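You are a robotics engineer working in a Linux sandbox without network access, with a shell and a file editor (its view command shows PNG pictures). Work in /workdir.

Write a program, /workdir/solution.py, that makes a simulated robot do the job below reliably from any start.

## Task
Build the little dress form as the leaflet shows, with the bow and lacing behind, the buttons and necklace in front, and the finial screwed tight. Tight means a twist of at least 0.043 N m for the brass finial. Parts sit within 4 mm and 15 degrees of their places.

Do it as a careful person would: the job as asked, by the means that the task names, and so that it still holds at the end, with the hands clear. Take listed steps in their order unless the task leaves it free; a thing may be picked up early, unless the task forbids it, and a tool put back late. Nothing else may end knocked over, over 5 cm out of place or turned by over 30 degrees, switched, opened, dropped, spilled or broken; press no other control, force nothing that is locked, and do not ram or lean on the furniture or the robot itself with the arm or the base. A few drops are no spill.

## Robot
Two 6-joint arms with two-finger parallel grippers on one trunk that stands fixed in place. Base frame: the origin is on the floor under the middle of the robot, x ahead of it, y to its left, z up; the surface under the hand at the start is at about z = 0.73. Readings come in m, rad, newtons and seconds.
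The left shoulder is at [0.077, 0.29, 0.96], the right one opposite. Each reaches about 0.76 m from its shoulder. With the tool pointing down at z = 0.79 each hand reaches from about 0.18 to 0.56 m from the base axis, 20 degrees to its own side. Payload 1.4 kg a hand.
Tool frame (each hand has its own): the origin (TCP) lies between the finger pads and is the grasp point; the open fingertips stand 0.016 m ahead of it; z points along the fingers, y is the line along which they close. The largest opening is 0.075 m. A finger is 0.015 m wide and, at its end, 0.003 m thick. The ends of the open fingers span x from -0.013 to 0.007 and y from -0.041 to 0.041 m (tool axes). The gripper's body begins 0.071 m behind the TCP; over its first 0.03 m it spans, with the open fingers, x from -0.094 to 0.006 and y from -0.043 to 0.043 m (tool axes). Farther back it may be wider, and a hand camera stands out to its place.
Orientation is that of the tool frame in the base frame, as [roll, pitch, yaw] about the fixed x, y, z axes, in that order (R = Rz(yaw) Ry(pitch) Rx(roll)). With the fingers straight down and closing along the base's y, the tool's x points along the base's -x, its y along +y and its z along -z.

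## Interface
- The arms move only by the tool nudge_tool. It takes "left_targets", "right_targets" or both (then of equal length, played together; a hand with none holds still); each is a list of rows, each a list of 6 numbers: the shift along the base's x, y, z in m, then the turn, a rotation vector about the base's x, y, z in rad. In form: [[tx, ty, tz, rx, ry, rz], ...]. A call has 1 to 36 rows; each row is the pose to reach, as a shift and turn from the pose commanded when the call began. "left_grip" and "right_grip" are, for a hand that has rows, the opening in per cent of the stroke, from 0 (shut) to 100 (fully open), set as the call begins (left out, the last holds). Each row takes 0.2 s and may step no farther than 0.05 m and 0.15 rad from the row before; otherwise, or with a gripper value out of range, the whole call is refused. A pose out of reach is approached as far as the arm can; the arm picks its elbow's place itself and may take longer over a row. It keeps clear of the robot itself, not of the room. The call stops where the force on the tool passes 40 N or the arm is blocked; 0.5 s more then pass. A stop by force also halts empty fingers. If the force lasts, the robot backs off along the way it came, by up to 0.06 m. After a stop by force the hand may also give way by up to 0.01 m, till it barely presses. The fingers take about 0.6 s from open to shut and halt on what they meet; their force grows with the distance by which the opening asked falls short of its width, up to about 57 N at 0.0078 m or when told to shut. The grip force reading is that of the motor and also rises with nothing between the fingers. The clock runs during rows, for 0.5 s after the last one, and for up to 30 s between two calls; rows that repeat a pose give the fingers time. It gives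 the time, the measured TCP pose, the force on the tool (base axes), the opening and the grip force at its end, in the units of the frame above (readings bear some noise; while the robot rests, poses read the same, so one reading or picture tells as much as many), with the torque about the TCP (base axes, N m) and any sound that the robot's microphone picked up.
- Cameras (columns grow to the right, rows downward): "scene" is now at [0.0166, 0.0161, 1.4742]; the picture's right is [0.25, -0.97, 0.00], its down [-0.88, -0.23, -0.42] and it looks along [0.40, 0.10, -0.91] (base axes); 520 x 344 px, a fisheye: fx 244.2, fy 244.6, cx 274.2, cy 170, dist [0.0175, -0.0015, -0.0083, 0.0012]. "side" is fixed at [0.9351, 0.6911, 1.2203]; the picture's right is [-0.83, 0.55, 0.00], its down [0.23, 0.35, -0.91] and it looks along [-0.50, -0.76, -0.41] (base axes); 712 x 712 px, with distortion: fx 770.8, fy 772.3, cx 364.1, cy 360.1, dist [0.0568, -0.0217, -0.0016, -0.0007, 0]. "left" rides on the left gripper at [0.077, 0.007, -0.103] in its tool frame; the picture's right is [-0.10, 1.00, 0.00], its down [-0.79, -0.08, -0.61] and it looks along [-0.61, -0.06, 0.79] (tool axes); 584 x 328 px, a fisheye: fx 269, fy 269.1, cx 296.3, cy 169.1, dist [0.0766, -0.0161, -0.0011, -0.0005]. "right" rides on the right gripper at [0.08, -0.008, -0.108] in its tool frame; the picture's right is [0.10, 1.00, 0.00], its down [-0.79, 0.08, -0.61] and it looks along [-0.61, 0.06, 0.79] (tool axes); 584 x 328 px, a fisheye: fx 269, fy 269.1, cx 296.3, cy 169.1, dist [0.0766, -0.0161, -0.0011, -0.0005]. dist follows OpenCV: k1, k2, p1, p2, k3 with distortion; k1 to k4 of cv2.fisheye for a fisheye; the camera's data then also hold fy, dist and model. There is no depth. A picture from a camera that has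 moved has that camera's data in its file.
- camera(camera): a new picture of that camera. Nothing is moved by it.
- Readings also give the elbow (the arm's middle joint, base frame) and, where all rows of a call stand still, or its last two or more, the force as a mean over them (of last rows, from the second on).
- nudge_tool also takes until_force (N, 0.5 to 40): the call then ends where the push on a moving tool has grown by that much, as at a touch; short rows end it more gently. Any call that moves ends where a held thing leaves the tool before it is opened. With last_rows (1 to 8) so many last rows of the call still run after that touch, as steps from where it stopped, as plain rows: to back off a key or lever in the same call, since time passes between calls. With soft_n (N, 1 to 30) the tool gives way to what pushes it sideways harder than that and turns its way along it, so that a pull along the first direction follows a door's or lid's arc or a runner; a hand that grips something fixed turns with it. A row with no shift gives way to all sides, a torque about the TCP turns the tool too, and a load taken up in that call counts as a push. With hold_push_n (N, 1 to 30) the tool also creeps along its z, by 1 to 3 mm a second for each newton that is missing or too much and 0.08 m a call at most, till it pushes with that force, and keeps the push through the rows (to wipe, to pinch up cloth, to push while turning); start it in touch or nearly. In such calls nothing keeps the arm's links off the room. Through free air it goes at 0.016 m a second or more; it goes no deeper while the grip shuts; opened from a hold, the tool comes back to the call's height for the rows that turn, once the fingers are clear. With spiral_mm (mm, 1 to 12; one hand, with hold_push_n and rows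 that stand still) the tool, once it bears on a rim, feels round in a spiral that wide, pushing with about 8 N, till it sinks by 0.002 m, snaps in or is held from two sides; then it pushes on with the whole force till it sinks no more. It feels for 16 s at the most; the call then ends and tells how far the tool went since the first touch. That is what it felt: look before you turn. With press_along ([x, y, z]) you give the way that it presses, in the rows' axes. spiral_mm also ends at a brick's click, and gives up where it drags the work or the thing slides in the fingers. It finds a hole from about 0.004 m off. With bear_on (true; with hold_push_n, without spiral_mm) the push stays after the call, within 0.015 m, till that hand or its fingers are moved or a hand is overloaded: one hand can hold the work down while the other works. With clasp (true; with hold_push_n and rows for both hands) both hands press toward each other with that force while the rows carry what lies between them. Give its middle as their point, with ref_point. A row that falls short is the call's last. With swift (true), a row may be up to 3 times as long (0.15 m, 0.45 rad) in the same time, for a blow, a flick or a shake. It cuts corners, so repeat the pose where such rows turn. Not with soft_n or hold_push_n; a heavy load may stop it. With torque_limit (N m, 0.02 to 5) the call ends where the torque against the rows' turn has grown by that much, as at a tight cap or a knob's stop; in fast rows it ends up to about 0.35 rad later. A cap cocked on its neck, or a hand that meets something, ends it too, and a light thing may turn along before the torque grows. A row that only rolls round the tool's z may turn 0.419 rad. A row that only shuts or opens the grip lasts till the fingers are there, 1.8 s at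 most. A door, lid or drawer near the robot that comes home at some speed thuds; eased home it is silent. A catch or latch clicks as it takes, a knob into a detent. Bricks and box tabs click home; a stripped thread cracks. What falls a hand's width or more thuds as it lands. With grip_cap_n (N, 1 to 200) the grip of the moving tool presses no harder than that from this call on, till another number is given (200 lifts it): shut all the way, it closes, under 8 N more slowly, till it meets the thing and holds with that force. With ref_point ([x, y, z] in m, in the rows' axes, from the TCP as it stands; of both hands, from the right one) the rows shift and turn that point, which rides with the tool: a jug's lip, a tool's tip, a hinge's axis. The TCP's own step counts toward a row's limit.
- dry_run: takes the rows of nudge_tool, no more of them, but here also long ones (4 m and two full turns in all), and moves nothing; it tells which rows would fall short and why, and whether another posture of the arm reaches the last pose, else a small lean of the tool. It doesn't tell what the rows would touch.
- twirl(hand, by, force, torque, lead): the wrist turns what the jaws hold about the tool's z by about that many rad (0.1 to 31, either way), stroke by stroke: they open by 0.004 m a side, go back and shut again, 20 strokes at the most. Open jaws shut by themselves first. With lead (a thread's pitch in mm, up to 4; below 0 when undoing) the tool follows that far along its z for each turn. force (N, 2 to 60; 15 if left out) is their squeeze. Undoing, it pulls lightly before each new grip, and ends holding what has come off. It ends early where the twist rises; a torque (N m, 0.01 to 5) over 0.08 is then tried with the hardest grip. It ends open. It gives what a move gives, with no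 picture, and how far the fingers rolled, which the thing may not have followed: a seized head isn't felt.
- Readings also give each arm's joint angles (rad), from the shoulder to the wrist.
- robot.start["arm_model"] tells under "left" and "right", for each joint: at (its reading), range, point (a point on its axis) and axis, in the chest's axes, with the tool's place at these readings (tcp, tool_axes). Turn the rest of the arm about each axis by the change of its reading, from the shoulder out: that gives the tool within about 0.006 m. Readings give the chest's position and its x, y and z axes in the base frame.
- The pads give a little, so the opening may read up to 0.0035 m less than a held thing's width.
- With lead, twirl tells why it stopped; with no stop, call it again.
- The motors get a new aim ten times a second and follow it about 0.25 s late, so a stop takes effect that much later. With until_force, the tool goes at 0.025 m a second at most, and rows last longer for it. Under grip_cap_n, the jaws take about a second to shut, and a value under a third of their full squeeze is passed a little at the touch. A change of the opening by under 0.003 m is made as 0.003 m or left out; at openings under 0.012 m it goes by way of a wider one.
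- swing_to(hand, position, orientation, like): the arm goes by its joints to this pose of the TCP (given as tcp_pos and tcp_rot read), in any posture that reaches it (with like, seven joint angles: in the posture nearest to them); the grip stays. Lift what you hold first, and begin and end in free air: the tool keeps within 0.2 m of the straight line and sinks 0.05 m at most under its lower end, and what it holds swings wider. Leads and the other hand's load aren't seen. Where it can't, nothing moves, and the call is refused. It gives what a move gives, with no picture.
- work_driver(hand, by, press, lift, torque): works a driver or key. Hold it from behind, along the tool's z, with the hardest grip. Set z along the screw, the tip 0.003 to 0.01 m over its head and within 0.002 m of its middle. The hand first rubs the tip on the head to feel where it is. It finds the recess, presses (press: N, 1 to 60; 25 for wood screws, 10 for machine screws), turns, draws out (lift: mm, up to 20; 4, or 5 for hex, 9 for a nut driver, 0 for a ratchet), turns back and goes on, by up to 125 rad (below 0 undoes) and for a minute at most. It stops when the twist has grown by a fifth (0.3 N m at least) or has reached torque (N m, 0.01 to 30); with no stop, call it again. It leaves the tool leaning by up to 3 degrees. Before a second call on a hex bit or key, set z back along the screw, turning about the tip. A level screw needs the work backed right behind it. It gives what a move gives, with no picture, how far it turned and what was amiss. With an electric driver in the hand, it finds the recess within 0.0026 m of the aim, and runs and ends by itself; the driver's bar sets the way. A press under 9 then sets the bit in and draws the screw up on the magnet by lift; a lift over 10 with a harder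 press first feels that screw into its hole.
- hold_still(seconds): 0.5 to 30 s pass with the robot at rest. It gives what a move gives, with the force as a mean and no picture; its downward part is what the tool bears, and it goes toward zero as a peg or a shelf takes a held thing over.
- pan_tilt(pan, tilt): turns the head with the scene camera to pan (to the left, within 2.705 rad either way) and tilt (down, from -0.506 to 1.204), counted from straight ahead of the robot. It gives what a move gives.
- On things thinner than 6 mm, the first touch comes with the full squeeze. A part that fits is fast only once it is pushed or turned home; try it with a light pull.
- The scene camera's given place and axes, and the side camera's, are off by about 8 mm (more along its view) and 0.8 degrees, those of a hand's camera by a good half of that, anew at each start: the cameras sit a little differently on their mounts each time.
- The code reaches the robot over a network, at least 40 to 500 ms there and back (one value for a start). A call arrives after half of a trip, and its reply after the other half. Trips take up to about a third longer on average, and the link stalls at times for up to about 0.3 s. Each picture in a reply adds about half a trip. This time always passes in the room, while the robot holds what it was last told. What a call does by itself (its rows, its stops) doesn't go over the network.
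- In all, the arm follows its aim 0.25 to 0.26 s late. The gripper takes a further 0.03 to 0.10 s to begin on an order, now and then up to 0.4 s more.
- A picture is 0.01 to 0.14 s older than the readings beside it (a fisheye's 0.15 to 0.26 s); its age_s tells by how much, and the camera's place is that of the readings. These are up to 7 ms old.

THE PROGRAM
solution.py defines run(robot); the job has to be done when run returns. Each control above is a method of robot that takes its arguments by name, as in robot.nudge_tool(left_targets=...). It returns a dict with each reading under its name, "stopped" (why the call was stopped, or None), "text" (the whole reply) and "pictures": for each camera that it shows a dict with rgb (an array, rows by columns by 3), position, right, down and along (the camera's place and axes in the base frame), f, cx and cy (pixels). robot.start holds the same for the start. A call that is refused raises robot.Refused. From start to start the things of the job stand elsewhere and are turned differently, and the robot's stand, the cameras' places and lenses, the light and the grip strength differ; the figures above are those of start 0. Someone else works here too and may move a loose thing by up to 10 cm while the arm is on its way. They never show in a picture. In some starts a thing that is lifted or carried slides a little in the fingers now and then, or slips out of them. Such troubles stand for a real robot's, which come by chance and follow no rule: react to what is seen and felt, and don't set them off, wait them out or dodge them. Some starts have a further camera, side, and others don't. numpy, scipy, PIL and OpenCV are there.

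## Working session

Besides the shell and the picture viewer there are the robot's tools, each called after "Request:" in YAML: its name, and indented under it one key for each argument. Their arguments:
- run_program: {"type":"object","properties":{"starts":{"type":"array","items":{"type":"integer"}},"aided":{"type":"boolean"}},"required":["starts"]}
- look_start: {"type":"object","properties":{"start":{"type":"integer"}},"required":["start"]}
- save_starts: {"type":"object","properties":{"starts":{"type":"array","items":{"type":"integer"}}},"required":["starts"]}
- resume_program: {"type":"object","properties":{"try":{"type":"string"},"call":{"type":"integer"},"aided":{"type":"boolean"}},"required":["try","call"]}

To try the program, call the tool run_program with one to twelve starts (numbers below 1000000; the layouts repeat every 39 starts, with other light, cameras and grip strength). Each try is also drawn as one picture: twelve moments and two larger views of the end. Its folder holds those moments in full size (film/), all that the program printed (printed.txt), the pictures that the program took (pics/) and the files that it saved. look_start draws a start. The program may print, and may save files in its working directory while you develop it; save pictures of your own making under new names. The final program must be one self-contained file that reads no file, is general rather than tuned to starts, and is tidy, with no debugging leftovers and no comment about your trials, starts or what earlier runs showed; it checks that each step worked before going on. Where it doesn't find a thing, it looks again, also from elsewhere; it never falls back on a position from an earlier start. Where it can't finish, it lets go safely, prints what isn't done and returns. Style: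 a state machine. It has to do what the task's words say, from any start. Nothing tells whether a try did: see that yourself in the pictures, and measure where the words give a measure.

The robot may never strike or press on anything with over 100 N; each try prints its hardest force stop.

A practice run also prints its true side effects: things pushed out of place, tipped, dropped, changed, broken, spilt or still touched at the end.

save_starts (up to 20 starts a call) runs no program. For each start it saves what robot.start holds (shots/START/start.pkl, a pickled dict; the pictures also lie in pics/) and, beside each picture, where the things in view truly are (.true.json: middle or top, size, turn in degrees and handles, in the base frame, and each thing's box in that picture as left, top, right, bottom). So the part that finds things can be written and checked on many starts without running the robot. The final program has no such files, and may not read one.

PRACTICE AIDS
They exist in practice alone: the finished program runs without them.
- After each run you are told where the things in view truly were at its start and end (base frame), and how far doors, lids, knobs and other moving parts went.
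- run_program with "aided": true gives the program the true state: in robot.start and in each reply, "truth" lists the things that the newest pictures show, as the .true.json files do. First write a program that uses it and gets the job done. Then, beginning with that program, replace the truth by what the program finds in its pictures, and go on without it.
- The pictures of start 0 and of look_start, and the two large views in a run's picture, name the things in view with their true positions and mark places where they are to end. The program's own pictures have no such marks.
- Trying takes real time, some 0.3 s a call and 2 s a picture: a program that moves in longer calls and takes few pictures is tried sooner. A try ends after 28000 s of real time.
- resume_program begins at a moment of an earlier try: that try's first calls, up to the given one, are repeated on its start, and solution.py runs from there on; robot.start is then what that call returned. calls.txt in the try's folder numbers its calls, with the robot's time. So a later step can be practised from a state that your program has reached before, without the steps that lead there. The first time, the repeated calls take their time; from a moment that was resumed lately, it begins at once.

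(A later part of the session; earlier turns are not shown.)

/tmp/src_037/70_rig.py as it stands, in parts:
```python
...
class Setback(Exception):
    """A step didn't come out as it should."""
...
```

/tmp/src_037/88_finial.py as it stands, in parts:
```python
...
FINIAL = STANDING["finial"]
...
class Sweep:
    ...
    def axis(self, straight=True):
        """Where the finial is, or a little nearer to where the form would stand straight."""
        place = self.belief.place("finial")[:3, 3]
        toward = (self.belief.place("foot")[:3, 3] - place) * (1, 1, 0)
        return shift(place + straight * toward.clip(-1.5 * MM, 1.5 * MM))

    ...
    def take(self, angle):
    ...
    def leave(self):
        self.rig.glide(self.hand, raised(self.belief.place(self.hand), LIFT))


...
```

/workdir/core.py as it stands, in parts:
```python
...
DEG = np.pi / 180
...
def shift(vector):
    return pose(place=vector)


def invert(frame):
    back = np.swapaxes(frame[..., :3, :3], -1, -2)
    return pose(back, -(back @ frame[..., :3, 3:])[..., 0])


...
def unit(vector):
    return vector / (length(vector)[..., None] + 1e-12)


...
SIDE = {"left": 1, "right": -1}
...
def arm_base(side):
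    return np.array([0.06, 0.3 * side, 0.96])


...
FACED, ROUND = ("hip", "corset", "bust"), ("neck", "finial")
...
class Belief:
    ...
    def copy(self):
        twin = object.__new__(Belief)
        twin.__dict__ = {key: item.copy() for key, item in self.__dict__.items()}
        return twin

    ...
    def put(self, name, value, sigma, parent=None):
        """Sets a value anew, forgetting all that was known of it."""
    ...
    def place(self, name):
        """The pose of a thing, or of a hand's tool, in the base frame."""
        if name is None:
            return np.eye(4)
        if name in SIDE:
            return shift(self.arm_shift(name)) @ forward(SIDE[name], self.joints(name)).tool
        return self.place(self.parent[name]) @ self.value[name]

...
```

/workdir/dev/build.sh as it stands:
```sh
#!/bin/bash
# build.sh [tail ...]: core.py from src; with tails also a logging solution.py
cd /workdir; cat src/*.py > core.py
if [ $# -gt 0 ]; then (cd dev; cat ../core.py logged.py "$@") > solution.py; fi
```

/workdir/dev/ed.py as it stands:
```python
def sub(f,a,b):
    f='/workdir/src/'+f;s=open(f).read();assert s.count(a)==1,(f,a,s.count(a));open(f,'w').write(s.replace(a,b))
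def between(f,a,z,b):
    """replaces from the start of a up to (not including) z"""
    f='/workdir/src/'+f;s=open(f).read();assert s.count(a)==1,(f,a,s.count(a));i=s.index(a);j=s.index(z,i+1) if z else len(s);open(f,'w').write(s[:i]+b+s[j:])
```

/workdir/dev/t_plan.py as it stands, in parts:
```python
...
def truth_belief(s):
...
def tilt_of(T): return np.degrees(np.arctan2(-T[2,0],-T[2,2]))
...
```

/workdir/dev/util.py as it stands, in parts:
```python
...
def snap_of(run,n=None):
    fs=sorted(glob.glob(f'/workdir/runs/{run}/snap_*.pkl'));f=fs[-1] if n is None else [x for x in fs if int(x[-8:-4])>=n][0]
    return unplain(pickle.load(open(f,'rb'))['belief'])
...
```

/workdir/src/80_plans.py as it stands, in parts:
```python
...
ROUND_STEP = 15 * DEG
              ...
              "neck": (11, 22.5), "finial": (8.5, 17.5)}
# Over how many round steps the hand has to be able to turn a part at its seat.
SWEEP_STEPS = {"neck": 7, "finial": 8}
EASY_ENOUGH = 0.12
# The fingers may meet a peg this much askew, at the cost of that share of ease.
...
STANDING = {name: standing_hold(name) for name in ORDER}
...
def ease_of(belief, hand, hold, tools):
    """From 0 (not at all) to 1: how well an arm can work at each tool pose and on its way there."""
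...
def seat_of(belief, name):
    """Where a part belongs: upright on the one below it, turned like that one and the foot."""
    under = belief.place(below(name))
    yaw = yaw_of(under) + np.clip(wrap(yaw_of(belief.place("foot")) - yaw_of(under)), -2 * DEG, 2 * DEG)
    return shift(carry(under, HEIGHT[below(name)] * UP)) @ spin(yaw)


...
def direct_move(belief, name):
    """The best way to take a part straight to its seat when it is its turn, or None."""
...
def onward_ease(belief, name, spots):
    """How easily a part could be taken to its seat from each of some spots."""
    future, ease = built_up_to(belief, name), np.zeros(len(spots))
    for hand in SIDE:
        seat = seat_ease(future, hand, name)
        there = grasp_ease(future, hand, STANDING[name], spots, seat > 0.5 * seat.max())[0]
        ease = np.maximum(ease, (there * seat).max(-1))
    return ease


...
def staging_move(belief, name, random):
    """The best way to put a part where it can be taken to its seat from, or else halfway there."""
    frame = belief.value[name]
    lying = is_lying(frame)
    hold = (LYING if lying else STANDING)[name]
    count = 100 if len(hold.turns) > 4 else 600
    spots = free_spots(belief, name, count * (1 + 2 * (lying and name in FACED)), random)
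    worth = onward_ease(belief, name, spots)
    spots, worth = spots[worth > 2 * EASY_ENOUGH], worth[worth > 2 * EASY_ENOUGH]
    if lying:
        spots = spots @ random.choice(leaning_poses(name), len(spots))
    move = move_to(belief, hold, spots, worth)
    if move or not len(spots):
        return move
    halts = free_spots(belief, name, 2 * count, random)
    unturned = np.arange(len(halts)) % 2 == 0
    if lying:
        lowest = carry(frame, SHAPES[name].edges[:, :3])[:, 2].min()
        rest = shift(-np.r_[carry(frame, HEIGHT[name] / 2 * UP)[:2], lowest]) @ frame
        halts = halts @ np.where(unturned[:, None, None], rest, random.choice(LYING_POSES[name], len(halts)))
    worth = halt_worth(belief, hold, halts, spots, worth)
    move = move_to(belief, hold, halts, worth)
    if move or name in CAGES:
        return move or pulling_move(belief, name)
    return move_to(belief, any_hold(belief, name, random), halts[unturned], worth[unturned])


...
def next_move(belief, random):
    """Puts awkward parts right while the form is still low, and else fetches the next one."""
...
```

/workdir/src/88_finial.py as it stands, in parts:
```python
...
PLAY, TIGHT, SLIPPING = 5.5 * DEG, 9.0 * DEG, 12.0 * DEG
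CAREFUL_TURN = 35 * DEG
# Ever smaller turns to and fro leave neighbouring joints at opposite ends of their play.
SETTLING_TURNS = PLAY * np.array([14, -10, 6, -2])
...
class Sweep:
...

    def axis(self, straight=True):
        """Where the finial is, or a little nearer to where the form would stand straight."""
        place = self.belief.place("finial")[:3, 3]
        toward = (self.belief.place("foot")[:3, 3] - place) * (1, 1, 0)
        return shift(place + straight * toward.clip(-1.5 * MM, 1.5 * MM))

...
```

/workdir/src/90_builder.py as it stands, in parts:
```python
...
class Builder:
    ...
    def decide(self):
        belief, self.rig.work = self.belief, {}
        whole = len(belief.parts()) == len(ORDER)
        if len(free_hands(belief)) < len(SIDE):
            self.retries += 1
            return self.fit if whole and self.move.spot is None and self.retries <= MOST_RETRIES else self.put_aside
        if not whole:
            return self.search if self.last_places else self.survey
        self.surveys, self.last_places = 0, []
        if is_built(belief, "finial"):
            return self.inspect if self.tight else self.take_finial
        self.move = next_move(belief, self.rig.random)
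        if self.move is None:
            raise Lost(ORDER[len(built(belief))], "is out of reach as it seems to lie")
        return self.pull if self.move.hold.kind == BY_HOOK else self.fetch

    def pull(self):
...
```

```bash
cd /workdir/dev; export OMP_NUM_THREADS=1 OPENBLAS_NUM_THREADS=1; cp -r ../src /tmp/src_before_sweeps; cp ../core.py /tmp/core_before_sweeps.py; cat ed.py resume.sh; grep -n "SWEEP_STEPS\|sweep=\|ndimage" ../src/*.py
```

```text
def sub(f,a,b):
    f='/workdir/src/'+f;s=open(f).read();assert s.count(a)==1,(f,a,s.count(a));open(f,'w').write(s.replace(a,b))
def between(f,a,z,b):
    """replaces from the start of a up to (not including) z"""
    f='/workdir/src/'+f;s=open(f).read();assert s.count(a)==1,(f,a,s.count(a));i=s.index(a);j=s.index(z,i+1) if z else len(s);open(f,'w').write(s[:i]+b+s[j:])
#!/bin/bash
# resume.sh run snapnumber : builds a solution that goes on from that snapshot; prints the call to resume at
cd /workdir; bash dev/build.sh x_full.py; f=$(printf "/workdir/runs/%s/snap_%04d.pkl" $1 $2); ls $f
sed -i "s#^_SNAP=None#_SNAP='$f'#" solution.py; grep -n . runs/$1/calls.txt | sed -n "$(($2-3)),$(($2+3))p"
../src/10_geometry.py:14:from scipy import ndimage
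../src/50_vision.py:225:    return ndimage.gaussian_filter1d(profiles, sigma, axis=1, order=order, mode="nearest")
../src/55_search.py:94:    stable = (heights == ndimage.minimum_filter1d(heights, 9)) & (abs(abs(wrap(leans)) - 1.9) < 0.8)
../src/55_search.py:187:            shown = ndimage.minimum_filter(shown, 5)
../src/55_search.py:188:            changes = [ndimage.maximum_filter(shown * length(np.roll(logs, 2, axis) - np.roll(logs, -2, axis)), 5)
../src/60_room.py:24:    outside, inside = (ndimage.distance_transform_edt(mask) for mask in (1 - filled, filled))
../src/80_plans.py:14:SWEEP_STEPS = {"neck": 7, "finial": 8}
../src/80_plans.py:132:def grasp_ease(belief, hand, hold, frames, wanted=True, sweep=1):
../src/80_plans.py:138:    table = ndimage.minimum_filter1d(table, sweep, axis=-2, mode="wrap")
../src/80_plans.py:176:    return grasp_ease(future, hand, STANDING[name], seat_of(future, name), sweep=SWEEP_STEPS.get(name, 1))[0]
../src/85_handling.py:304:        ease = np.min([np.roll(ease, steps) for steps in range(SWEEP_STEPS[name])], 0)
../src/88_finial.py:23:        belief, steps = rig.belief, SWEEP_STEPS["finial"]
```

```bash
cd /workdir/dev; export OMP_NUM_THREADS=1 OPENBLAS_NUM_THREADS=1; python3 - <<'EOF'
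from ed import *
sub('80_plans.py','''# Over how many round steps the hand has to be able to turn a part at its seat.
SWEEP_STEPS = {"neck": 7, "finial": 8}
''','''# Over how many round steps the hand should be able to turn a part at its seat; fewer cost ease.
SWEEPS = {"neck": {6: 1.0, 4: 0.4, 2: 0.3}, "finial": {7: 1.0, 6: 0.4, 4: 0.36, 3: 0.33, 2: 0.3}}
''')
sub('80_plans.py','''def grasp_ease(belief, hand, hold, frames, wanted=True, sweep=1):''','''def arc_ease(name, ease):
    """From the ease at each turn (first axis), that of each of a part's sweeps, clockwise from there."""
    return np.array([share * np.min([np.roll(ease, k, 0) for k in range(steps + 1)], 0)
                     for steps, share in SWEEPS.get(name, {0: 1.0}).items()])


def grasp_ease(belief, hand, hold, frames, wanted=True):''')
sub('80_plans.py','''    table = ndimage.minimum_filter1d(table, sweep, axis=-2, mode="wrap")
''','')
sub('80_plans.py','''    return grasp_ease(future, hand, STANDING[name], seat_of(future, name), sweep=SWEEP_STEPS.get(name, 1))[0]
''','''    hold = STANDING[name]
    tools = seat_of(future, name) @ hold.turns[:, None] @ hold.grasps
    return arc_ease(name, ease_of(future, hand, hold, tools)).max((0, 1))
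''')
sub('80_plans.py','''    spots, worth = spots[worth > 2 * EASY_ENOUGH], worth[worth > 2 * EASY_ENOUGH]
''','''    good = worth > min(2 * EASY_ENOUGH, 0.6 * worth.max(initial=0))
    spots, worth = spots[good], worth[good]
''')
sub('85_handling.py','''        ease = np.min([np.roll(ease, steps) for steps in range(SWEEP_STEPS[name])], 0)
''','''        ease = arc_ease(name, ease).max(0)
''')
between('88_finial.py','''        belief, steps = rig.belief, SWEEP_STEPS["finial"]''','''    def axis(self''','''        belief, spans = rig.belief, ROUND_STEP * np.array(list(SWEEPS["finial"]))
        if hand:
            self.hand = hand
            self.grasp = invert(self.axis(False)) @ belief.place(hand)
            ease = arc_ease("finial", ease_of(belief, hand, FINIAL, self.axis(False) @ FINIAL.turns @ self.grasp))
            self.span = spans[ease[:, 0] > 0].max(initial=spans.min())
            return
        options, grasps = [], FINIAL.turns[:, None] @ FINIAL.grasps
        for hand in SIDE:
            tables = arc_ease("finial", ease_of(belief, hand, FINIAL, self.axis(False) @ grasps))
            options += [(ease.max(), hand, span, grasps.reshape(-1, 4, 4)[ease.argmax()])
                        for span, ease in zip(spans, tables) if span > WIDE_SWEEP]
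        ease, self.hand, self.span, self.grasp = max(options, key=lambda option: option[0])
        if ease == 0:
            raise Setback("the finial is out of reach")

''')
sub('88_finial.py','''CAREFUL_TURN = 35 * DEG
''','''CAREFUL_TURN, WIDE_SWEEP = 35 * DEG, 80 * DEG
''')
sub('90_builder.py','''            return self.inspect
        self.sweep.take(0.0)
''','''            return self.inspect
        if self.sweep.span < WIDE_SWEEP:
            self.sweep.leave()
            return self.take_finial
        self.sweep.take(0.0)
''')
EOF
bash build.sh; python3 - <<'EOF'
from t_plan import *
b=snap_of('042_start221',361)
m=next_move(b,np.random.default_rng(0));print(m.ease,m.hand,tilt_of(m.grasp),m.spot)
b0=truth_belief(26)
for d in (0,.02,.04,.06,.08,.1,.12):
    b=b0.copy();B=b.place('board');F=b.place('foot');u=unit((F[:3,3]-arm_base(-1))*(1,1,0))
    b.value['foot']=invert(B)@shift(d*u)@F
    b.put('finial',invert(B)@shift([.342,-.2,.739]),np.zeros(6),'board')
    b.put('neck',invert(B)@shift([.40,-.17,.739]),np.zeros(6),'board')
    o=[]
    for n in ROUND:
        m=direct_move(b,n);o.append(f'{m.hand[0]}{tilt_of(m.grasp):.0f}:{m.ease:.2f}' if m else 'NONE')
        m=staging_move(b,n,np.random.default_rng(0));o.append(f'st {m.hand[0]}{tilt_of(m.grasp):.0f}:{m.ease:.2f}' if m else 'NONE')
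    print(d,o)
EOF
cat ../src/70_rig.py | sed -n 1,149p
```

```text
0.2835368474698234 right 45.00000000000001 None
0 ['r35:0.96', 'st l30:0.96', 'r45:0.66', 'st l30:0.67']
0.02 ['r40:0.89', 'st l30:0.89', 'r45:0.48', 'st l30:0.65']
0.04 ['r40:0.89', 'st l30:0.89', 'r40:0.32', 'st l30:0.41']
0.06 ['r45:0.79', 'st l30:0.79', 'r40:0.29', 'NONE']
0.08 ['r45:0.31', 'st l30:0.66', 'r45:0.28', 'st l30:0.28']
0.1 ['l45:0.24', 'NONE', 'l45:0.24', 'st l30:0.24']
0.12 ['l45:0.24', 'NONE', 'l45:0.15', 'st l30:0.22']
# ---------------------------------------------------------------------------------------
# The robot's controls, in terms of true poses.
# ---------------------------------------------------------------------------------------

class Setback(Exception):
    """A step didn't come out as it should."""


ROWS_A_CALL, ROW_SHIFT, ROW_TURN = 36, 0.049, 0.148
HELD_BACK = 6 * DEG
PARKED = {hand: inverse(side, shift([0.22, 0.4 * side, 1.02]) @ tool_turn(0.35 * side, 0.2))
          for hand, side in SIDE.items()}


def paced(side, path, speeds):
    """The rows of a path whose steps may be taken at these speeds (m a row), eased in and out."""
    tools = forward(side, path).tool
    marks = carry(tools, np.array([(0, 0, 0.016), (0.09, 0, -0.11), (-0.06, 0, -0.17)]))
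    went, turned = length(np.diff(marks, axis=0)).max(-1), length(gap(tools[:-1], tools[1:])[:, 3:])
    along = np.cumsum(went) - went / 2
    ends = np.minimum(along, went.sum() - along)
    speeds = np.minimum(speeds, np.sqrt(0.02 * (ends + MM)))
    speeds = np.sqrt(np.min(speeds**2 + 0.02 * abs(along[:, None] - along), 1))
    time = np.r_[0, np.cumsum(np.maximum(went / speeds, turned / 0.13) + 1e-9)]
    ticks = np.linspace(0, time[-1], 2 + int(time[-1]))[1:]
    return np.stack([np.interp(ticks, time, angles) for angles in path.T], -1)


def sense_after(sense, steps):
    """On which side of their play the joints lie after each of some steps."""
    senses = []
    for step in steps:
        sense = np.clip(sense + step / 0.004, -1, 1)
        senses.append(sense)
    return np.array(senses)


class Rig:
    def __init__(self, robot):
        self.robot, self.belief, self.reading = robot, Belief(), robot.start
        self.aims, self.blank, self.work, self.random = {}, {}, {}, np.random.default_rng(0)
        for hand, side in SIDE.items():
            posture = Posture(self.angles(hand), np.zeros(6), self.width(hand))
            self.belief.move_arm(hand, posture)
            self.aims[hand] = forward(side, posture.q).tool
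        for hand in SIDE:
            self.blank[hand] = View(hand, robot.start["pictures"][hand], self.belief.posture)
            self.blank[hand].aim(self.belief)

    def angles(self, hand):
        return np.array(self.reading[f"{hand}_joint angles"])[JOINTS_READ]

    def width(self, hand):
        return self.reading[f"{hand}_width"]

    def holds(self, hand):
        return self.width(hand) > 4.5 * MM and self.reading[f"{hand}_finger_force"] > 12

    def picture(self, source):
        picture = self.robot.camera(camera=source)["pictures"][source]
        if source not in SIDE:
            axes = np.stack([picture[key] for key in ("right", "down", "along")], -1)
            self.belief.put("scene camera", pose(rot(rotvec(axes)), picture["position"]),
                            sigmas(8, 12, 0.8, 0.8))
        return View(source, picture, self.belief.posture)

    def look(self, hand, skip=()):
        """Takes a picture and corrects the belief by it."""
        view = self.picture(hand)
        view.seen = track(self.belief, view, skip)
        return view

    def command(self, hand, tools, opening=None, trail=None):
        """One call that takes the tool, as the robot reckons it, through some poses."""
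        first = gap(self.aims[hand], tools[0])
        if length(first[:3]) > ROW_SHIFT or length(first[3:]) > ROW_TURN:
            self.command(hand, tool_line(self.aims[hand], tools[0], 0.02))
        orders = {f"{hand}_targets": gap(self.aims[hand], tools).tolist()}
        if opening is not None:
            orders[f"{hand}_grip"] = float(np.clip(100 * opening / STROKE, 0, 100))
        try:
            self.reading = self.robot.nudge_tool(**orders)
        except self.robot.Refused as refusal:
            raise Setback(f"a move was refused: {refusal}") from refusal
        for each, before in list(self.belief.posture.items()):
            q = self.angles(each)
            steps = [q - before.q]
            if each == hand and trail is not None and len(trail) > 3 and not self.reading["stopped"]:
                steps = np.diff(np.vstack([before.q, trail]), axis=0) + (q - trail[-1]) / len(trail)
            self.belief.move_arm(each, Posture(q, sense_after(before.sense, steps)[-1], self.width(each)))
        self.aims[hand] = tools[-1]
        if self.reading["stopped"] or "out of reach" in self.reading["text"]:
            self.aims[hand] = forward(SIDE[hand], self.angles(hand)).tool
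            raise Setback(f"the {hand} arm stopped: {self.reading['stopped'] or 'out of reach'}")
        if trail is not None and abs(self.angles(hand) - trail[-1]).max() > HELD_BACK:
            raise Setback(f"the {hand} arm is held back")

    def make_up(self, hand, share):
        """Lets the next move make up for a share of what the arm has stayed behind its aim."""
        now = forward(SIDE[hand], self.angles(hand)).tool
        self.aims[hand] = nudged(self.aims[hand], share * gap(self.aims[hand], now))

    def follow(self, hand, path, speeds, opening=None, rest=1):
        """Moves an arm along true joint angles, from where it is, and lets it come to rest."""
        side, now = SIDE[hand], self.belief.posture[hand]
        rows = paced(side, path, np.broadcast_to(speeds, len(path))[1:])
        senses = sense_after(now.sense, np.diff(np.vstack([path[0], rows]), axis=0))
        read = rows - self.belief.joint_error(hand, rows, senses, abs(rows - path[0]))
        read = np.vstack([read] + [read[-1:]] * rest)
        for part in np.array_split(read, -(-len(read) // ROWS_A_CALL)):
            self.command(hand, forward(side, part).tool, opening, part)

    def travel(self, hand, goal, opening=None, margin=TRAVEL_GAP):
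        """Takes an arm to these joint angles on a free way, with the other one out of it."""
        width = max(self.width(hand), opening or 0)
        room = Room(self.belief, hand, width)
        path = room.path(goal, margin) if room.gaps(goal) > 0 else None
        if path is None:
            self.park(OTHER[hand], make_way=False)
            room = Room(self.belief, hand, width)
            path = room.path(goal, margin) if room.gaps(goal) > -STACK_PADDING else None
        if path is None:
            raise Setback(f"the {hand} arm has no free way")
        self.follow(hand, path, np.clip(0.9 * room.gaps(path), 0.008, 0.045), opening)
        self.make_up(hand, 0.5)

    def glide(self, hand, *tools, speed=0.008, opening=None, rest=1):
        """Moves the tool in straight lines through some true poses."""
        corners = [self.belief.place(hand), *tools]
        line = np.concatenate([tool_line(a, b) for a, b in zip(corners, corners[1:])])
        path = np.vstack([self.belief.joints(hand), self.belief.solve(hand, line)])
        if not np.all(joint_room(path) > -0.05):
            raise Setback(f"the {hand} arm can't reach")
        self.make_up(hand, 0.9 * np.exp(-len(line) / 6))
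        self.follow(hand, path, speed, opening, rest)

    def grip(self, hand, opening):
        self.command(hand, self.aims[hand][None], opening)

    def is_parked(self, hand):
        return abs(self.belief.joints(hand) - PARKED[hand]).max() < 0.15

    def park(self, hand, make_way=True):
        if self.is_parked(hand):
            return
        if make_way or Room(self.belief, hand).path(PARKED[hand]) is not None:
            self.travel(hand, PARKED[hand])
```

```bash
cd /workdir/dev; export OMP_NUM_THREADS=1 OPENBLAS_NUM_THREADS=1; python3 - <<'EOF'
from ed import *
sub('80_plans.py','seat > 0.5 * seat.max())[0]','seat > 0.3 * seat.max())[0]')
EOF
bash build.sh; python3 - <<'EOF'
from t_plan import *
b0=truth_belief(26)
for d in (0,.02,.04,.05,.06,.07,.08,.1,.12):
    b=b0.copy();B=b.place('board');F=b.place('foot');u=unit((F[:3,3]-arm_base(-1))*(1,1,0))
    b.value['foot']=invert(B)@shift(d*u)@F
    b.put('finial',invert(B)@shift([.342,-.2,.739]),np.zeros(6),'board')
    b.put('neck',invert(B)@shift([.40,-.17,.739]),np.zeros(6),'board')
    o=[]
    for n in ROUND:
        m=direct_move(b,n);o.append(f'{m.hand[0]}{tilt_of(m.grasp):.0f}:{m.ease:.2f}' if m else 'NONE')
        m=staging_move(b,n,np.random.default_rng(0));o.append(f'st {m.hand[0]}{tilt_of(m.grasp):.0f}:{m.ease:.2f}' if m else 'NONE')
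    print(d,o)
EOF
python3 t_plan.py $(seq 0 2 38) > /tmp/plan_a.txt & python3 t_plan.py $(seq 1 2 38) > /tmp/plan_b.txt; wait; sort -n /tmp/plan_a.txt /tmp/plan_b.txt | cut -c1-260
```

```text
0 ['r35:0.96', 'st l30:0.96', 'r45:0.66', 'st l30:0.67']
0.02 ['r40:0.89', 'st l30:0.89', 'r45:0.48', 'st l30:0.65']
0.04 ['r40:0.89', 'st l30:0.89', 'r40:0.32', 'st l30:0.41']
0.05 ['r45:0.79', 'st l30:0.79', 'r40:0.32', 'st l30:0.32']
0.06 ['r45:0.79', 'st l30:0.79', 'r40:0.29', 'st l30:0.29']
0.07 ['r45:0.48', 'st l30:0.67', 'r45:0.28', 'st l30:0.28']
0.08 ['r45:0.31', 'st l30:0.66', 'r45:0.28', 'st l30:0.28']
0.1 ['l45:0.24', 'st l30:0.29', 'l45:0.24', 'st l30:0.24']
0.12 ['l45:0.24', 'st l30:0.27', 'l45:0.15', 'st l30:0.22']
0 fin>r45/-24:0.29(2s) nec>l30/30:0.89(3s) bus>l60/60:0.02[SK30](0s) || l30:1.0 l56:0.2[SK10] r30:1.0 l35:1.0 r35:0.3 r30:1.0 r30:1.0 r40:0.9 r45:0.7 7s
1 fin>r30/-39:0.26(1s) || l30:1.0 l30:1.0 r30:1.0 l30:1.0 r30:1.0 l30:1.0 l35:0.6 r30:1.0 r40:0.9 3s
2 fin>r45/-24:0.26(2s) bus>l40/40:0.89(1s) || l30:1.0 l45:0.8 r30:1.0 l30:1.0 r40:0.3 r30:1.0 r30:1.0 r35:1.0 r45:0.7 5s
3 fin>r45/-24:0.30(1s) nec>l30/30:1.00(2s) || l30:1.0 l40:0.9 r30:1.0 l30:1.0 r35:0.9 r30:1.0 l35:1.0 r30:1.0 r45:0.8 5s
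4 fin>l30/-39:0.06(1s) bus>l30/30:1.00(1s) || l30:1.0 l30:1.0 l30:1.0 l30:1.0 r40:0.4 r30:1.0 l30:1.0 r30:1.0 l45:0.8 5s
5 lar>r45/45:0.07[SK-20](1s) || l30:1.0 r30:1.0 r30:1.0 l35:1.0 r20:0.6 r30:1.0 l45:0.8 r35:1.0 r40:0.6 3s
6 fin>r30/30:0.29(8s) fin>r-22/46:0.29(1s) bus>r30/30:1.00(1s) cor>r30/30:1.00(2s) || l30:1.0 l56:0.5 r30:1.0 l35:1.0 r35:0.3 r30:1.0 r30:1.0 r40:0.9 r45:0.7 14s
7 fin>r45/-24:0.37(1s) bus>l30/30:0.99(1s) || l30:1.0 r40:0.9 r30:1.0 r30:1.0 r25:0.8 r30:1.0 r25:1.0 r30:1.0 r35:1.0 4s
8 fin>l-22/46:0.34(2s) bus>l30/30:1.00(1s) cor>l30/30:1.00(2s) || l30:1.0 l30:1.0 r30:1.0 l30:1.0 l30:1.0 l30:1.0 l30:1.0 r35:1.0 r40:0.9 7s
9 fin>l45/-25:0.20(2s) bus>l40/40:0.89(0s) hip>l30/30:1.00(1s) || l30:1.0 l40:0.9 r30:1.0 l30:1.0 r30:1.0 r30:1.0 r30:1.0 r40:0.2 r45:0.8 4s
10 fin>l-22/47:0.29(2s) || l30:1.0 l30:1.0 r30:1.0 l30:1.0 r10:0.2 l30:1.0 r30:0.5 r30:1.0 r40:0.9 5s
11 fin>l-22/46:0.27(1s) hip>l30/30:1.00(1s) || l30:1.0 l40:0.9 l30:1.0 l30:1.0 r30:1.0 r30:1.0 l45:0.8 l45:0.8 l45:0.7 4s
12 fin>l-22/46:0.28(2s) || l30:1.0 l40:0.9 l30:1.0 l30:1.0 r25:1.0 r35:1.0 l35:1.0 l35:0.9 l45:0.7 5s
13 fin>l-22/49:0.09(1s) lar>r45/45:0.07[SK-20](1s) || l30:1.0 r30:1.0 r30:1.0 l35:1.0 r30:1.0 r30:1.0 r58:0.4 r35:1.0 r40:0.9 3s
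14 fin>r45/-24:0.30(1s) || l30:1.0 l40:0.9 r30:1.0 l30:1.0 r30:0.9 r30:1.0 l35:1.0 r30:1.0 r45:0.8 4s
15 fin>r45/-24:0.37(1s) || l30:1.0 r30:1.0 r30:1.0 l30:1.0 r15:0.5 r30:1.0 r50:0.5 r30:0.3 r35:1.0 3s
16 fin>r37/-31:0.32(2s) nec>l30/30:0.97(4s) bus>l30/30:0.96(2s) hip>r30/30:1.00(3s) || l30:1.0 l30:1.0 r30:1.0 l30:1.0 r30:1.0 l30:1.0 l35:1.0 r30:1.0 r35:0.9 13s
17 fin>l-22/46:0.34(1s) || l30:1.0 r35:1.0 r30:1.0 l30:1.0 r25:1.0 r30:1.0 l35:0.2[SK-10] r30:1.0 r40:0.9 2s
18 fin>l37/-32:0.11(1s) || l30:1.0 l30:1.0 r30:1.0 l30:1.0 r30:1.0 r30:1.0 l25:0.7 r35:1.0 l45:0.7 4s
19 fin>r37/-31:0.24(1s) bus>l30/30:1.00(0s) || l30:1.0 l30:1.0 r30:1.0 l30:1.0 l40:0.5 r30:1.0 l30:1.0 r40:0.2 r35:1.0 3s
20 fin>l-22/46:0.30(2s) hip>l30/30:1.00(3s) || l30:1.0 l40:0.9 r30:1.0 l30:1.0 l30:1.0 r30:1.0 l54:0.5 r35:0.3 r45:0.8 6s
21 fin>l45/-24:0.32(1s) hip>r30/30:1.00(1s) || l30:1.0 l35:1.0 l30:1.0 l30:1.0 r30:1.0 r30:1.0 l25:1.0 r35:0.9 r40:0.8 3s
22 fin>r45/-24:0.28(2s) bus>l30/30:1.00(1s) hip>l30/30:1.00(2s) || l30:1.0 l40:0.9 l30:1.0 l30:1.0 r30:1.0 r35:1.0 l30:1.0 r45:0.6 l45:0.7 7s
23 fin>l30/30:0.35(7s) fin>r-22/46:0.35(1s) || l35:1.0 r35:1.0 r30:1.0 l30:1.0 l30:0.8 r30:1.0 l35:1.0 r30:0.5 r35:0.9 9s
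24 fin>l30/30:0.34(9s) fin>r-22/46:0.34(2s) nec>l30/30:0.90(3s) bus>l35/35:0.89(0s) hip>l30/30:1.00(1s) || l30:1.0 l35:1.0 l30:1.0 l30:1.0 l30:1.0 r30:1.0 r30:1.0 r35:0.9 r40:0.9 18s
25 fin>l30/30:0.30(5s) fin>r-22/46:0.30(1s) bus>l50/50:0.67(0s) hip>l30/30:1.00(1s) || l30:1.0 l40:0.9 r30:1.0 l30:1.0 l30:1.0 r30:1.0 r30:1.0 r30:1.0 r45:0.8 10s
26 fin>l-22/46:0.25(2s) bus>l45/45:0.79(1s) || l30:1.0 l45:0.2[SK-10] r30:1.0 l30:1.0 l30:1.0 r30:1.0 r30:1.0 r35:1.0 r50:0.7 5s
27 fin>l15/15:0.07(8s) fin>l-22/46:0.34(2s) sma>l30/30:1.00(6s) || l30:1.0 l30:1.0 r30:1.0 l30:1.0 r30:1.0 r30:1.0 r45:0.7 r30:1.0 r40:0.9 19s
28 fin>l45/-24:0.27(2s) bus>l35/35:0.91(1s) || l30:1.0 l40:0.9 r30:1.0 l30:1.0 r30:1.0 r30:1.0 r30:1.0 l40:0.9 l45:0.7 5s
29 bus>l30/30:1.00(1s) || l30:1.0 l30:1.0 r30:1.0 l30:1.0 r30:0.6 r30:1.0 r30:1.0 r30:1.0 l50:0.7 4s
30 fin>l-22/46:0.13(1s) bus>l30/30:1.00(0s) || l40:0.9 l30:1.0 r30:1.0 l30:1.0 r25:0.9 r30:1.0 l30:1.0 r30:1.0 r40:0.9 4s
31 fin>r-22/46:0.30(2s) bus>l30/30:0.85(1s) || l30:1.0 l40:0.9 r30:1.0 l30:1.0 l30:1.0 r30:1.0 r25:1.0 r40:0.3 r45:0.8 5s
32 fin>l30/30:0.35(9s) fin>r45/-24:0.35(2s) bus>l30/30:1.00(1s) || l30:1.0 l30:1.0 r30:1.0 l30:1.0 r30:0.7 r30:1.0 l30:1.0 r30:1.0 r35:0.9 13s
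33 fin>r30/-42:0.24(2s) || l30:1.0 l30:1.0 r25:1.0 l30:1.0 r30:0.7 r30:1.0 l30:1.0 r40:0.2 r40:0.9 4s
34 fin>r37/-32:0.31(1s) nec>l30/30:1.00(2s) bus>l30/30:1.00(1s) || l30:1.0 l30:1.0 r15:0.8 l30:1.0 r20:0.5 r30:1.0 l30:1.0 r30:1.0 r30:0.9 7s
35 fin>r30/-39:0.08(2s) || l30:1.0 l30:1.0 r30:1.0 l30:1.0 l30:1.0 l30:1.0 l35:1.0 r30:0.6 r40:0.9 4s
36 nec>l30/30:0.89(3s) hip>l37/20:0.60(1s) || l30:1.0 l40:0.9 r30:1.0 l30:1.0 r30:1.0 r30:1.0 l52:0.6 l40:0.9 l45:0.7 6s
37 fin>r30/30:0.36(7s) fin>r-22/47:0.33(1s) || l30:1.0 l30:1.0 r30:1.0 l30:1.0 r30:1.0 r30:1.0 l25:0.1[SK10] r30:1.0 r35:0.9 11s
38 fin>r-22/46:0.36(1s) bus>l30/30:1.00(0s) || l30:1.0 l30:1.0 r30:1.0 l30:1.0 r10:0.3 r30:1.0 l30:1.0 r30:1.0 r35:0.9 3s
```

```bash
cd /workdir/dev; export OMP_NUM_THREADS=1 OPENBLAS_NUM_THREADS=1; python3 - <<'EOF'
from ed import *
sub('80_plans.py','''{"neck": {6: 1.0, 4: 0.4, 2: 0.3}, "finial": {7: 1.0, 6: 0.4, 4: 0.36, 3: 0.33, 2: 0.3}}''','''{"neck": {6: 1.0, 4: 0.11, 2: 0.07}, "finial": {7: 1.0, 6: 0.12, 4: 0.1, 3: 0.085, 2: 0.07}}''')
sub('80_plans.py','''        there = grasp_ease(future, hand, STANDING[name], spots, seat > 0.3 * seat.max())[0]
''','''        wanted = seat > (0.0 if name in SWEEPS else 0.5 * seat.max())
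        there = grasp_ease(future, hand, STANDING[name], spots, wanted)[0]
''')
EOF
bash build.sh; python3 - <<'EOF'
from t_plan import *
b0=truth_belief(26)
for d in (0,.02,.04,.05,.06,.07,.08,.1,.12):
    b=b0.copy();B=b.place('board');F=b.place('foot');u=unit((F[:3,3]-arm_base(-1))*(1,1,0))
    b.value['foot']=invert(B)@shift(d*u)@F
    b.put('finial',invert(B)@shift([.342,-.2,.739]),np.zeros(6),'board')
    b.put('neck',invert(B)@shift([.40,-.17,.739]),np.zeros(6),'board')
    o=[]
    for n in ROUND:
        m=direct_move(b,n);o.append(f'{m.hand[0]}{tilt_of(m.grasp):.0f}:{m.ease:.3f}' if m else 'NONE')
        m=staging_move(b,n,np.random.default_rng(0));o.append(f'st {m.hand[0]}{tilt_of(m.grasp):.0f}:{m.ease:.3f}' if m else 'NONE')
    print(d,o)
EOF
python3 t_plan.py $(seq 0 2 38) > /tmp/plan_a.txt & python3 t_plan.py $(seq 1 2 38) > /tmp/plan_b.txt; wait; sort -n /tmp/plan_a.txt /tmp/plan_b.txt | cut -c1-260; bash resume.sh 042_start221 361
```

```text
0 ['r35:0.963', 'st l30:0.961', 'r45:0.656', 'st l30:0.674']
0.02 ['r40:0.888', 'st l30:0.886', 'r45:0.476', 'st l30:0.646']
0.04 ['r40:0.888', 'st l30:0.886', 'r45:0.094', 'st l30:0.415']
0.05 ['r45:0.787', 'st l30:0.786', 'r45:0.094', 'st l30:0.094']
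0.06 ['r45:0.787', 'st l30:0.786', 'r40:0.081', 'st l30:0.081']
0.07 ['r45:0.480', 'st l30:0.674', 'r45:0.079', 'st l30:0.080']
0.08 ['r45:0.087', 'st l30:0.657', 'r45:0.079', 'st l30:0.079']
0.1 ['l45:0.060', 'st l30:0.290', 'l45:0.055', 'st l30:0.067']
0.12 ['l45:0.055', 'st l30:0.074', 'l45:0.036', 'st l30:0.058']
0 fin>r45/-24:0.29(2s) nec>l30/30:0.89(3s) bus>l60/60:0.02[SK30](0s) || l30:1.0 l56:0.2[SK10] r30:1.0 l35:1.0 r35:0.3 r30:1.0 r30:1.0 r40:0.9 r45:0.7 7s
1 fin>r30/-39:0.26(2s) || l30:1.0 l30:1.0 r30:1.0 l30:1.0 r30:1.0 l30:1.0 l35:0.6 r30:1.0 r40:0.9 5s
2 fin>r45/-24:0.26(2s) bus>l40/40:0.89(0s) || l30:1.0 l45:0.8 r30:1.0 l30:1.0 r40:0.3 r30:1.0 r30:1.0 r35:1.0 r45:0.7 5s
3 fin>r45/-24:0.30(2s) nec>l30/30:1.00(3s) || l30:1.0 l40:0.9 r30:1.0 l30:1.0 r35:0.9 r30:1.0 l35:1.0 r30:1.0 r45:0.8 8s
4 fin>l30/-39:0.06(1s) bus>l30/30:1.00(1s) || l30:1.0 l30:1.0 l30:1.0 l30:1.0 r40:0.4 r30:1.0 l30:1.0 r30:1.0 l45:0.8 5s
5 lar>r45/45:0.07[SK-20](1s) || l30:1.0 r30:1.0 r30:1.0 l35:1.0 r20:0.6 r30:1.0 l45:0.8 r35:1.0 r40:0.6 3s
6 fin>r30/30:0.29(8s) fin>r-22/46:0.29(1s) bus>r30/30:1.00(1s) cor>r30/30:1.00(1s) || l30:1.0 l56:0.5 r30:1.0 l35:1.0 r35:0.3 r30:1.0 r30:1.0 r40:0.9 r45:0.7 14s
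7 fin>r45/-24:0.37(2s) bus>l30/30:0.99(1s) || l30:1.0 r40:0.9 r30:1.0 r30:1.0 r25:0.8 r30:1.0 r25:1.0 r30:1.0 r35:1.0 5s
8 fin>l-22/46:0.34(2s) bus>l30/30:1.00(1s) cor>l30/30:1.00(1s) || l30:1.0 l30:1.0 r30:1.0 l30:1.0 l30:1.0 l30:1.0 l30:1.0 r35:1.0 r40:0.9 7s
9 fin>l45/-25:0.20(2s) bus>l40/40:0.89(1s) hip>l30/30:1.00(1s) || l30:1.0 l40:0.9 r30:1.0 l30:1.0 r30:1.0 r30:1.0 r30:1.0 r40:0.2 r45:0.8 6s
10 fin>l-22/47:0.29(2s) || l30:1.0 l30:1.0 r30:1.0 l30:1.0 r10:0.2 l30:1.0 r30:0.5 r30:1.0 r40:0.9 5s
11 fin>l-22/46:0.27(2s) hip>l30/30:1.00(2s) || l30:1.0 l40:0.9 l30:1.0 l30:1.0 r30:1.0 r30:1.0 l45:0.8 l45:0.8 l45:0.7 6s
12 fin>l-22/46:0.28(2s) || l30:1.0 l40:0.9 l30:1.0 l30:1.0 r25:1.0 r35:1.0 l35:1.0 l35:0.9 l45:0.7 4s
13 fin>l-22/49:0.09(1s) lar>r45/45:0.07[SK-20](1s) || l30:1.0 r30:1.0 r30:1.0 l35:1.0 r30:1.0 r30:1.0 r58:0.4 r35:1.0 r40:0.9 4s
14 fin>r45/-24:0.30(1s) || l30:1.0 l40:0.9 r30:1.0 l30:1.0 r30:0.9 r30:1.0 l35:1.0 r30:1.0 r45:0.8 4s
15 fin>r45/-24:0.37(2s) || l30:1.0 r30:1.0 r30:1.0 l30:1.0 r15:0.5 r30:1.0 r50:0.5 r30:0.3 r35:1.0 4s
16 fin>r37/-31:0.32(2s) nec>l30/30:0.97(4s) bus>l30/30:0.96(2s) hip>r30/30:1.00(3s) || l30:1.0 l30:1.0 r30:1.0 l30:1.0 r30:1.0 l30:1.0 l35:1.0 r30:1.0 r35:0.9 14s
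17 fin>l-22/46:0.34(1s) || l30:1.0 r35:1.0 r30:1.0 l30:1.0 r25:1.0 r30:1.0 l35:0.2[SK-10] r30:1.0 r40:0.9 4s
18 fin>l37/-32:0.11(1s) || l30:1.0 l30:1.0 r30:1.0 l30:1.0 r30:1.0 r30:1.0 l25:0.7 r35:1.0 l45:0.7 4s
19 fin>r37/-31:0.24(2s) bus>l30/30:1.00(1s) || l30:1.0 l30:1.0 r30:1.0 l30:1.0 l40:0.5 r30:1.0 l30:1.0 r40:0.2 r35:1.0 5s
20 fin>l-22/46:0.30(2s) hip>l30/30:1.00(2s) || l30:1.0 l40:0.9 r30:1.0 l30:1.0 r30:1.0 r30:1.0 l54:0.5 r35:0.3 r45:0.8 6s
21 fin>l45/-24:0.32(1s) hip>r30/30:1.00(1s) || l30:1.0 l35:1.0 l30:1.0 l30:1.0 r30:1.0 r30:1.0 l25:1.0 r35:0.9 r40:0.8 5s
22 fin>r45/-24:0.28(2s) bus>l30/30:1.00(1s) hip>l30/30:1.00(2s) || l30:1.0 l40:0.9 l30:1.0 l30:1.0 r30:1.0 r35:1.0 l30:1.0 r45:0.6 l45:0.7 7s
23 fin>l30/30:0.35(9s) fin>r-22/46:0.35(1s) || l35:1.0 r35:1.0 r30:1.0 l30:1.0 l30:0.8 r30:1.0 l35:1.0 r30:0.5 r35:0.9 12s
24 fin>l30/30:0.34(9s) fin>r-22/46:0.34(2s) nec>l30/30:0.90(3s) bus>l35/35:0.89(1s) hip>l30/30:1.00(1s) || l30:1.0 l35:1.0 l30:1.0 l30:1.0 l30:1.0 r30:1.0 r30:1.0 r35:0.9 r40:0.9 19s
25 fin>l30/30:0.30(8s) fin>r45/-24:0.30(2s) bus>l50/50:0.67(0s) hip>l30/30:1.00(1s) || l30:1.0 l40:0.9 r30:1.0 l30:1.0 l30:1.0 r30:1.0 r30:1.0 r30:1.0 r45:0.8 14s
26 fin>l-22/46:0.26(2s) bus>l45/45:0.79(1s) || l30:1.0 l45:0.2[SK-10] r30:1.0 l30:1.0 l30:1.0 r30:1.0 r30:1.0 r35:1.0 r50:0.7 5s
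27 fin>l15/15:0.07(8s) fin>l-22/46:0.34(2s) sma>l30/30:1.00(6s) || l30:1.0 l30:1.0 r30:1.0 l30:1.0 r30:1.0 r30:1.0 r45:0.7 r30:1.0 r40:0.9 19s
28 fin>l45/-24:0.27(2s) bus>l35/35:0.91(1s) || l30:1.0 l40:0.9 r30:1.0 l30:1.0 r30:1.0 r30:1.0 r30:1.0 l40:0.9 l45:0.7 5s
29 bus>l30/30:1.00(1s) || l30:1.0 l30:1.0 r30:1.0 l30:1.0 r30:0.6 r30:1.0 r30:1.0 r30:1.0 l50:0.7 4s
30 fin>l-22/46:0.13(1s) bus>l30/30:1.00(0s) || l40:0.9 l30:1.0 r30:1.0 l30:1.0 r25:0.9 r30:1.0 l30:1.0 r30:1.0 r40:0.9 4s
31 fin>r-22/46:0.30(2s) bus>l30/30:0.44(0s) || l30:1.0 l40:0.9 r30:1.0 l30:1.0 l30:1.0 r30:1.0 r30:1.0 r40:0.3 r45:0.8 5s
32 fin>l30/30:0.35(9s) fin>r45/-24:0.35(2s) bus>l30/30:1.00(1s) || l30:1.0 l30:1.0 r30:1.0 l30:1.0 r30:0.7 r30:1.0 l30:1.0 r30:1.0 r35:0.9 14s
33 fin>r30/-42:0.24(2s) || l30:1.0 l30:1.0 r25:1.0 l30:1.0 r30:0.7 r30:1.0 l30:1.0 r40:0.2 r40:0.9 4s
34 fin>r37/-32:0.31(2s) nec>l30/30:1.00(2s) bus>l30/30:1.00(1s) || l30:1.0 l30:1.0 r15:0.8 l30:1.0 r20:0.5 r30:1.0 l30:1.0 r30:1.0 r30:0.9 7s
35 fin>r30/-39:0.08(2s) || l30:1.0 l30:1.0 r30:1.0 l30:1.0 l30:1.0 l30:1.0 l35:1.0 r30:0.6 r40:0.9 5s
36 nec>l30/30:0.89(5s) hip>l37/20:0.60(1s) || l30:1.0 l40:0.9 r30:1.0 l30:1.0 r30:1.0 r30:1.0 l52:0.6 l40:0.9 l45:0.7 8s
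37 fin>r30/30:0.36(7s) fin>r-22/47:0.33(1s) || l30:1.0 l30:1.0 r30:1.0 l30:1.0 r30:1.0 r30:1.0 l25:0.1[SK10] r30:1.0 r35:0.9 11s
38 fin>r-22/46:0.36(2s) bus>l30/30:1.00(0s) || l30:1.0 l30:1.0 r30:1.0 l30:1.0 r10:0.3 r30:1.0 l30:1.0 r30:1.0 r35:0.9 4s
/workdir/runs/042_start221/snap_0361.pkl
358:358 519.1 s nudge_tool
359:359 521.2 s nudge_tool
360:360 521.4 s camera
361:361 521.8 s camera
362:362 524.4 s nudge_tool
363:363 526.5 s nudge_tool
364:364 531.6 s nudge_tool
```

Request:
resume_program:
  try: "042_start221"
  call: 361

```text
start 221: the program ran to its end; ended at 949 s after 274 calls; force stops 0; side effects: none; picture: runs/043_start221/film.png
truly, at the start (base frame, m): cast foot middle [0.474, -0.05, 0.752], turned -135.0 degrees; turned column middle [0.385, 0.044, 0.759], turned -101.0 degrees; large skirt hoop middle [0.661, 0.039, 0.755], turned -120.0 degrees; middle skirt hoop middle [0.397, -0.275, 0.755], turned -146.0 degrees; small skirt hoop middle [0.534, 0.102, 0.755], turned -105.0 degrees; hip block middle [0.34, -0.046, 0.758], turned -139.0 degrees; corset block middle [0.586, -0.096, 0.76], turned -160.0 degrees; bust block middle [0.702, 0.202, 0.761], turned -173.0 degrees; neck piece middle [0.513, -0.166, 0.752], turned -125.0 degrees; brass finial middle [0.468, 0.169, 0.739], turned 60.0 degrees; teal project board middle [0.495, -0.071, 0.734], turned -135.0 degrees
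truly, at the end (base frame, m): cast foot middle [0.534, -0.023, 0.752], turned -136.0 degrees; turned column middle [0.534, -0.023, 0.775], turned -51.0 degrees; large skirt hoop middle [0.534, -0.022, 0.801], turned -140.0 degrees; middle skirt hoop middle [0.534, -0.022, 0.823], turned -134.0 degrees; small skirt hoop middle [0.533, -0.022, 0.845], turned -134.0 degrees; hip block middle [0.537, -0.026, 0.87], turned -134.0 degrees; corset block middle [0.531, -0.02, 0.9], turned -137.0 degrees; bust block middle [0.53, -0.02, 0.933], turned -133.0 degrees; neck piece middle [0.533, -0.023, 0.958], turned -46.0 degrees; brass finial middle [0.533, -0.023, 0.973], turned -91.0 degrees
The dress form is built.
```

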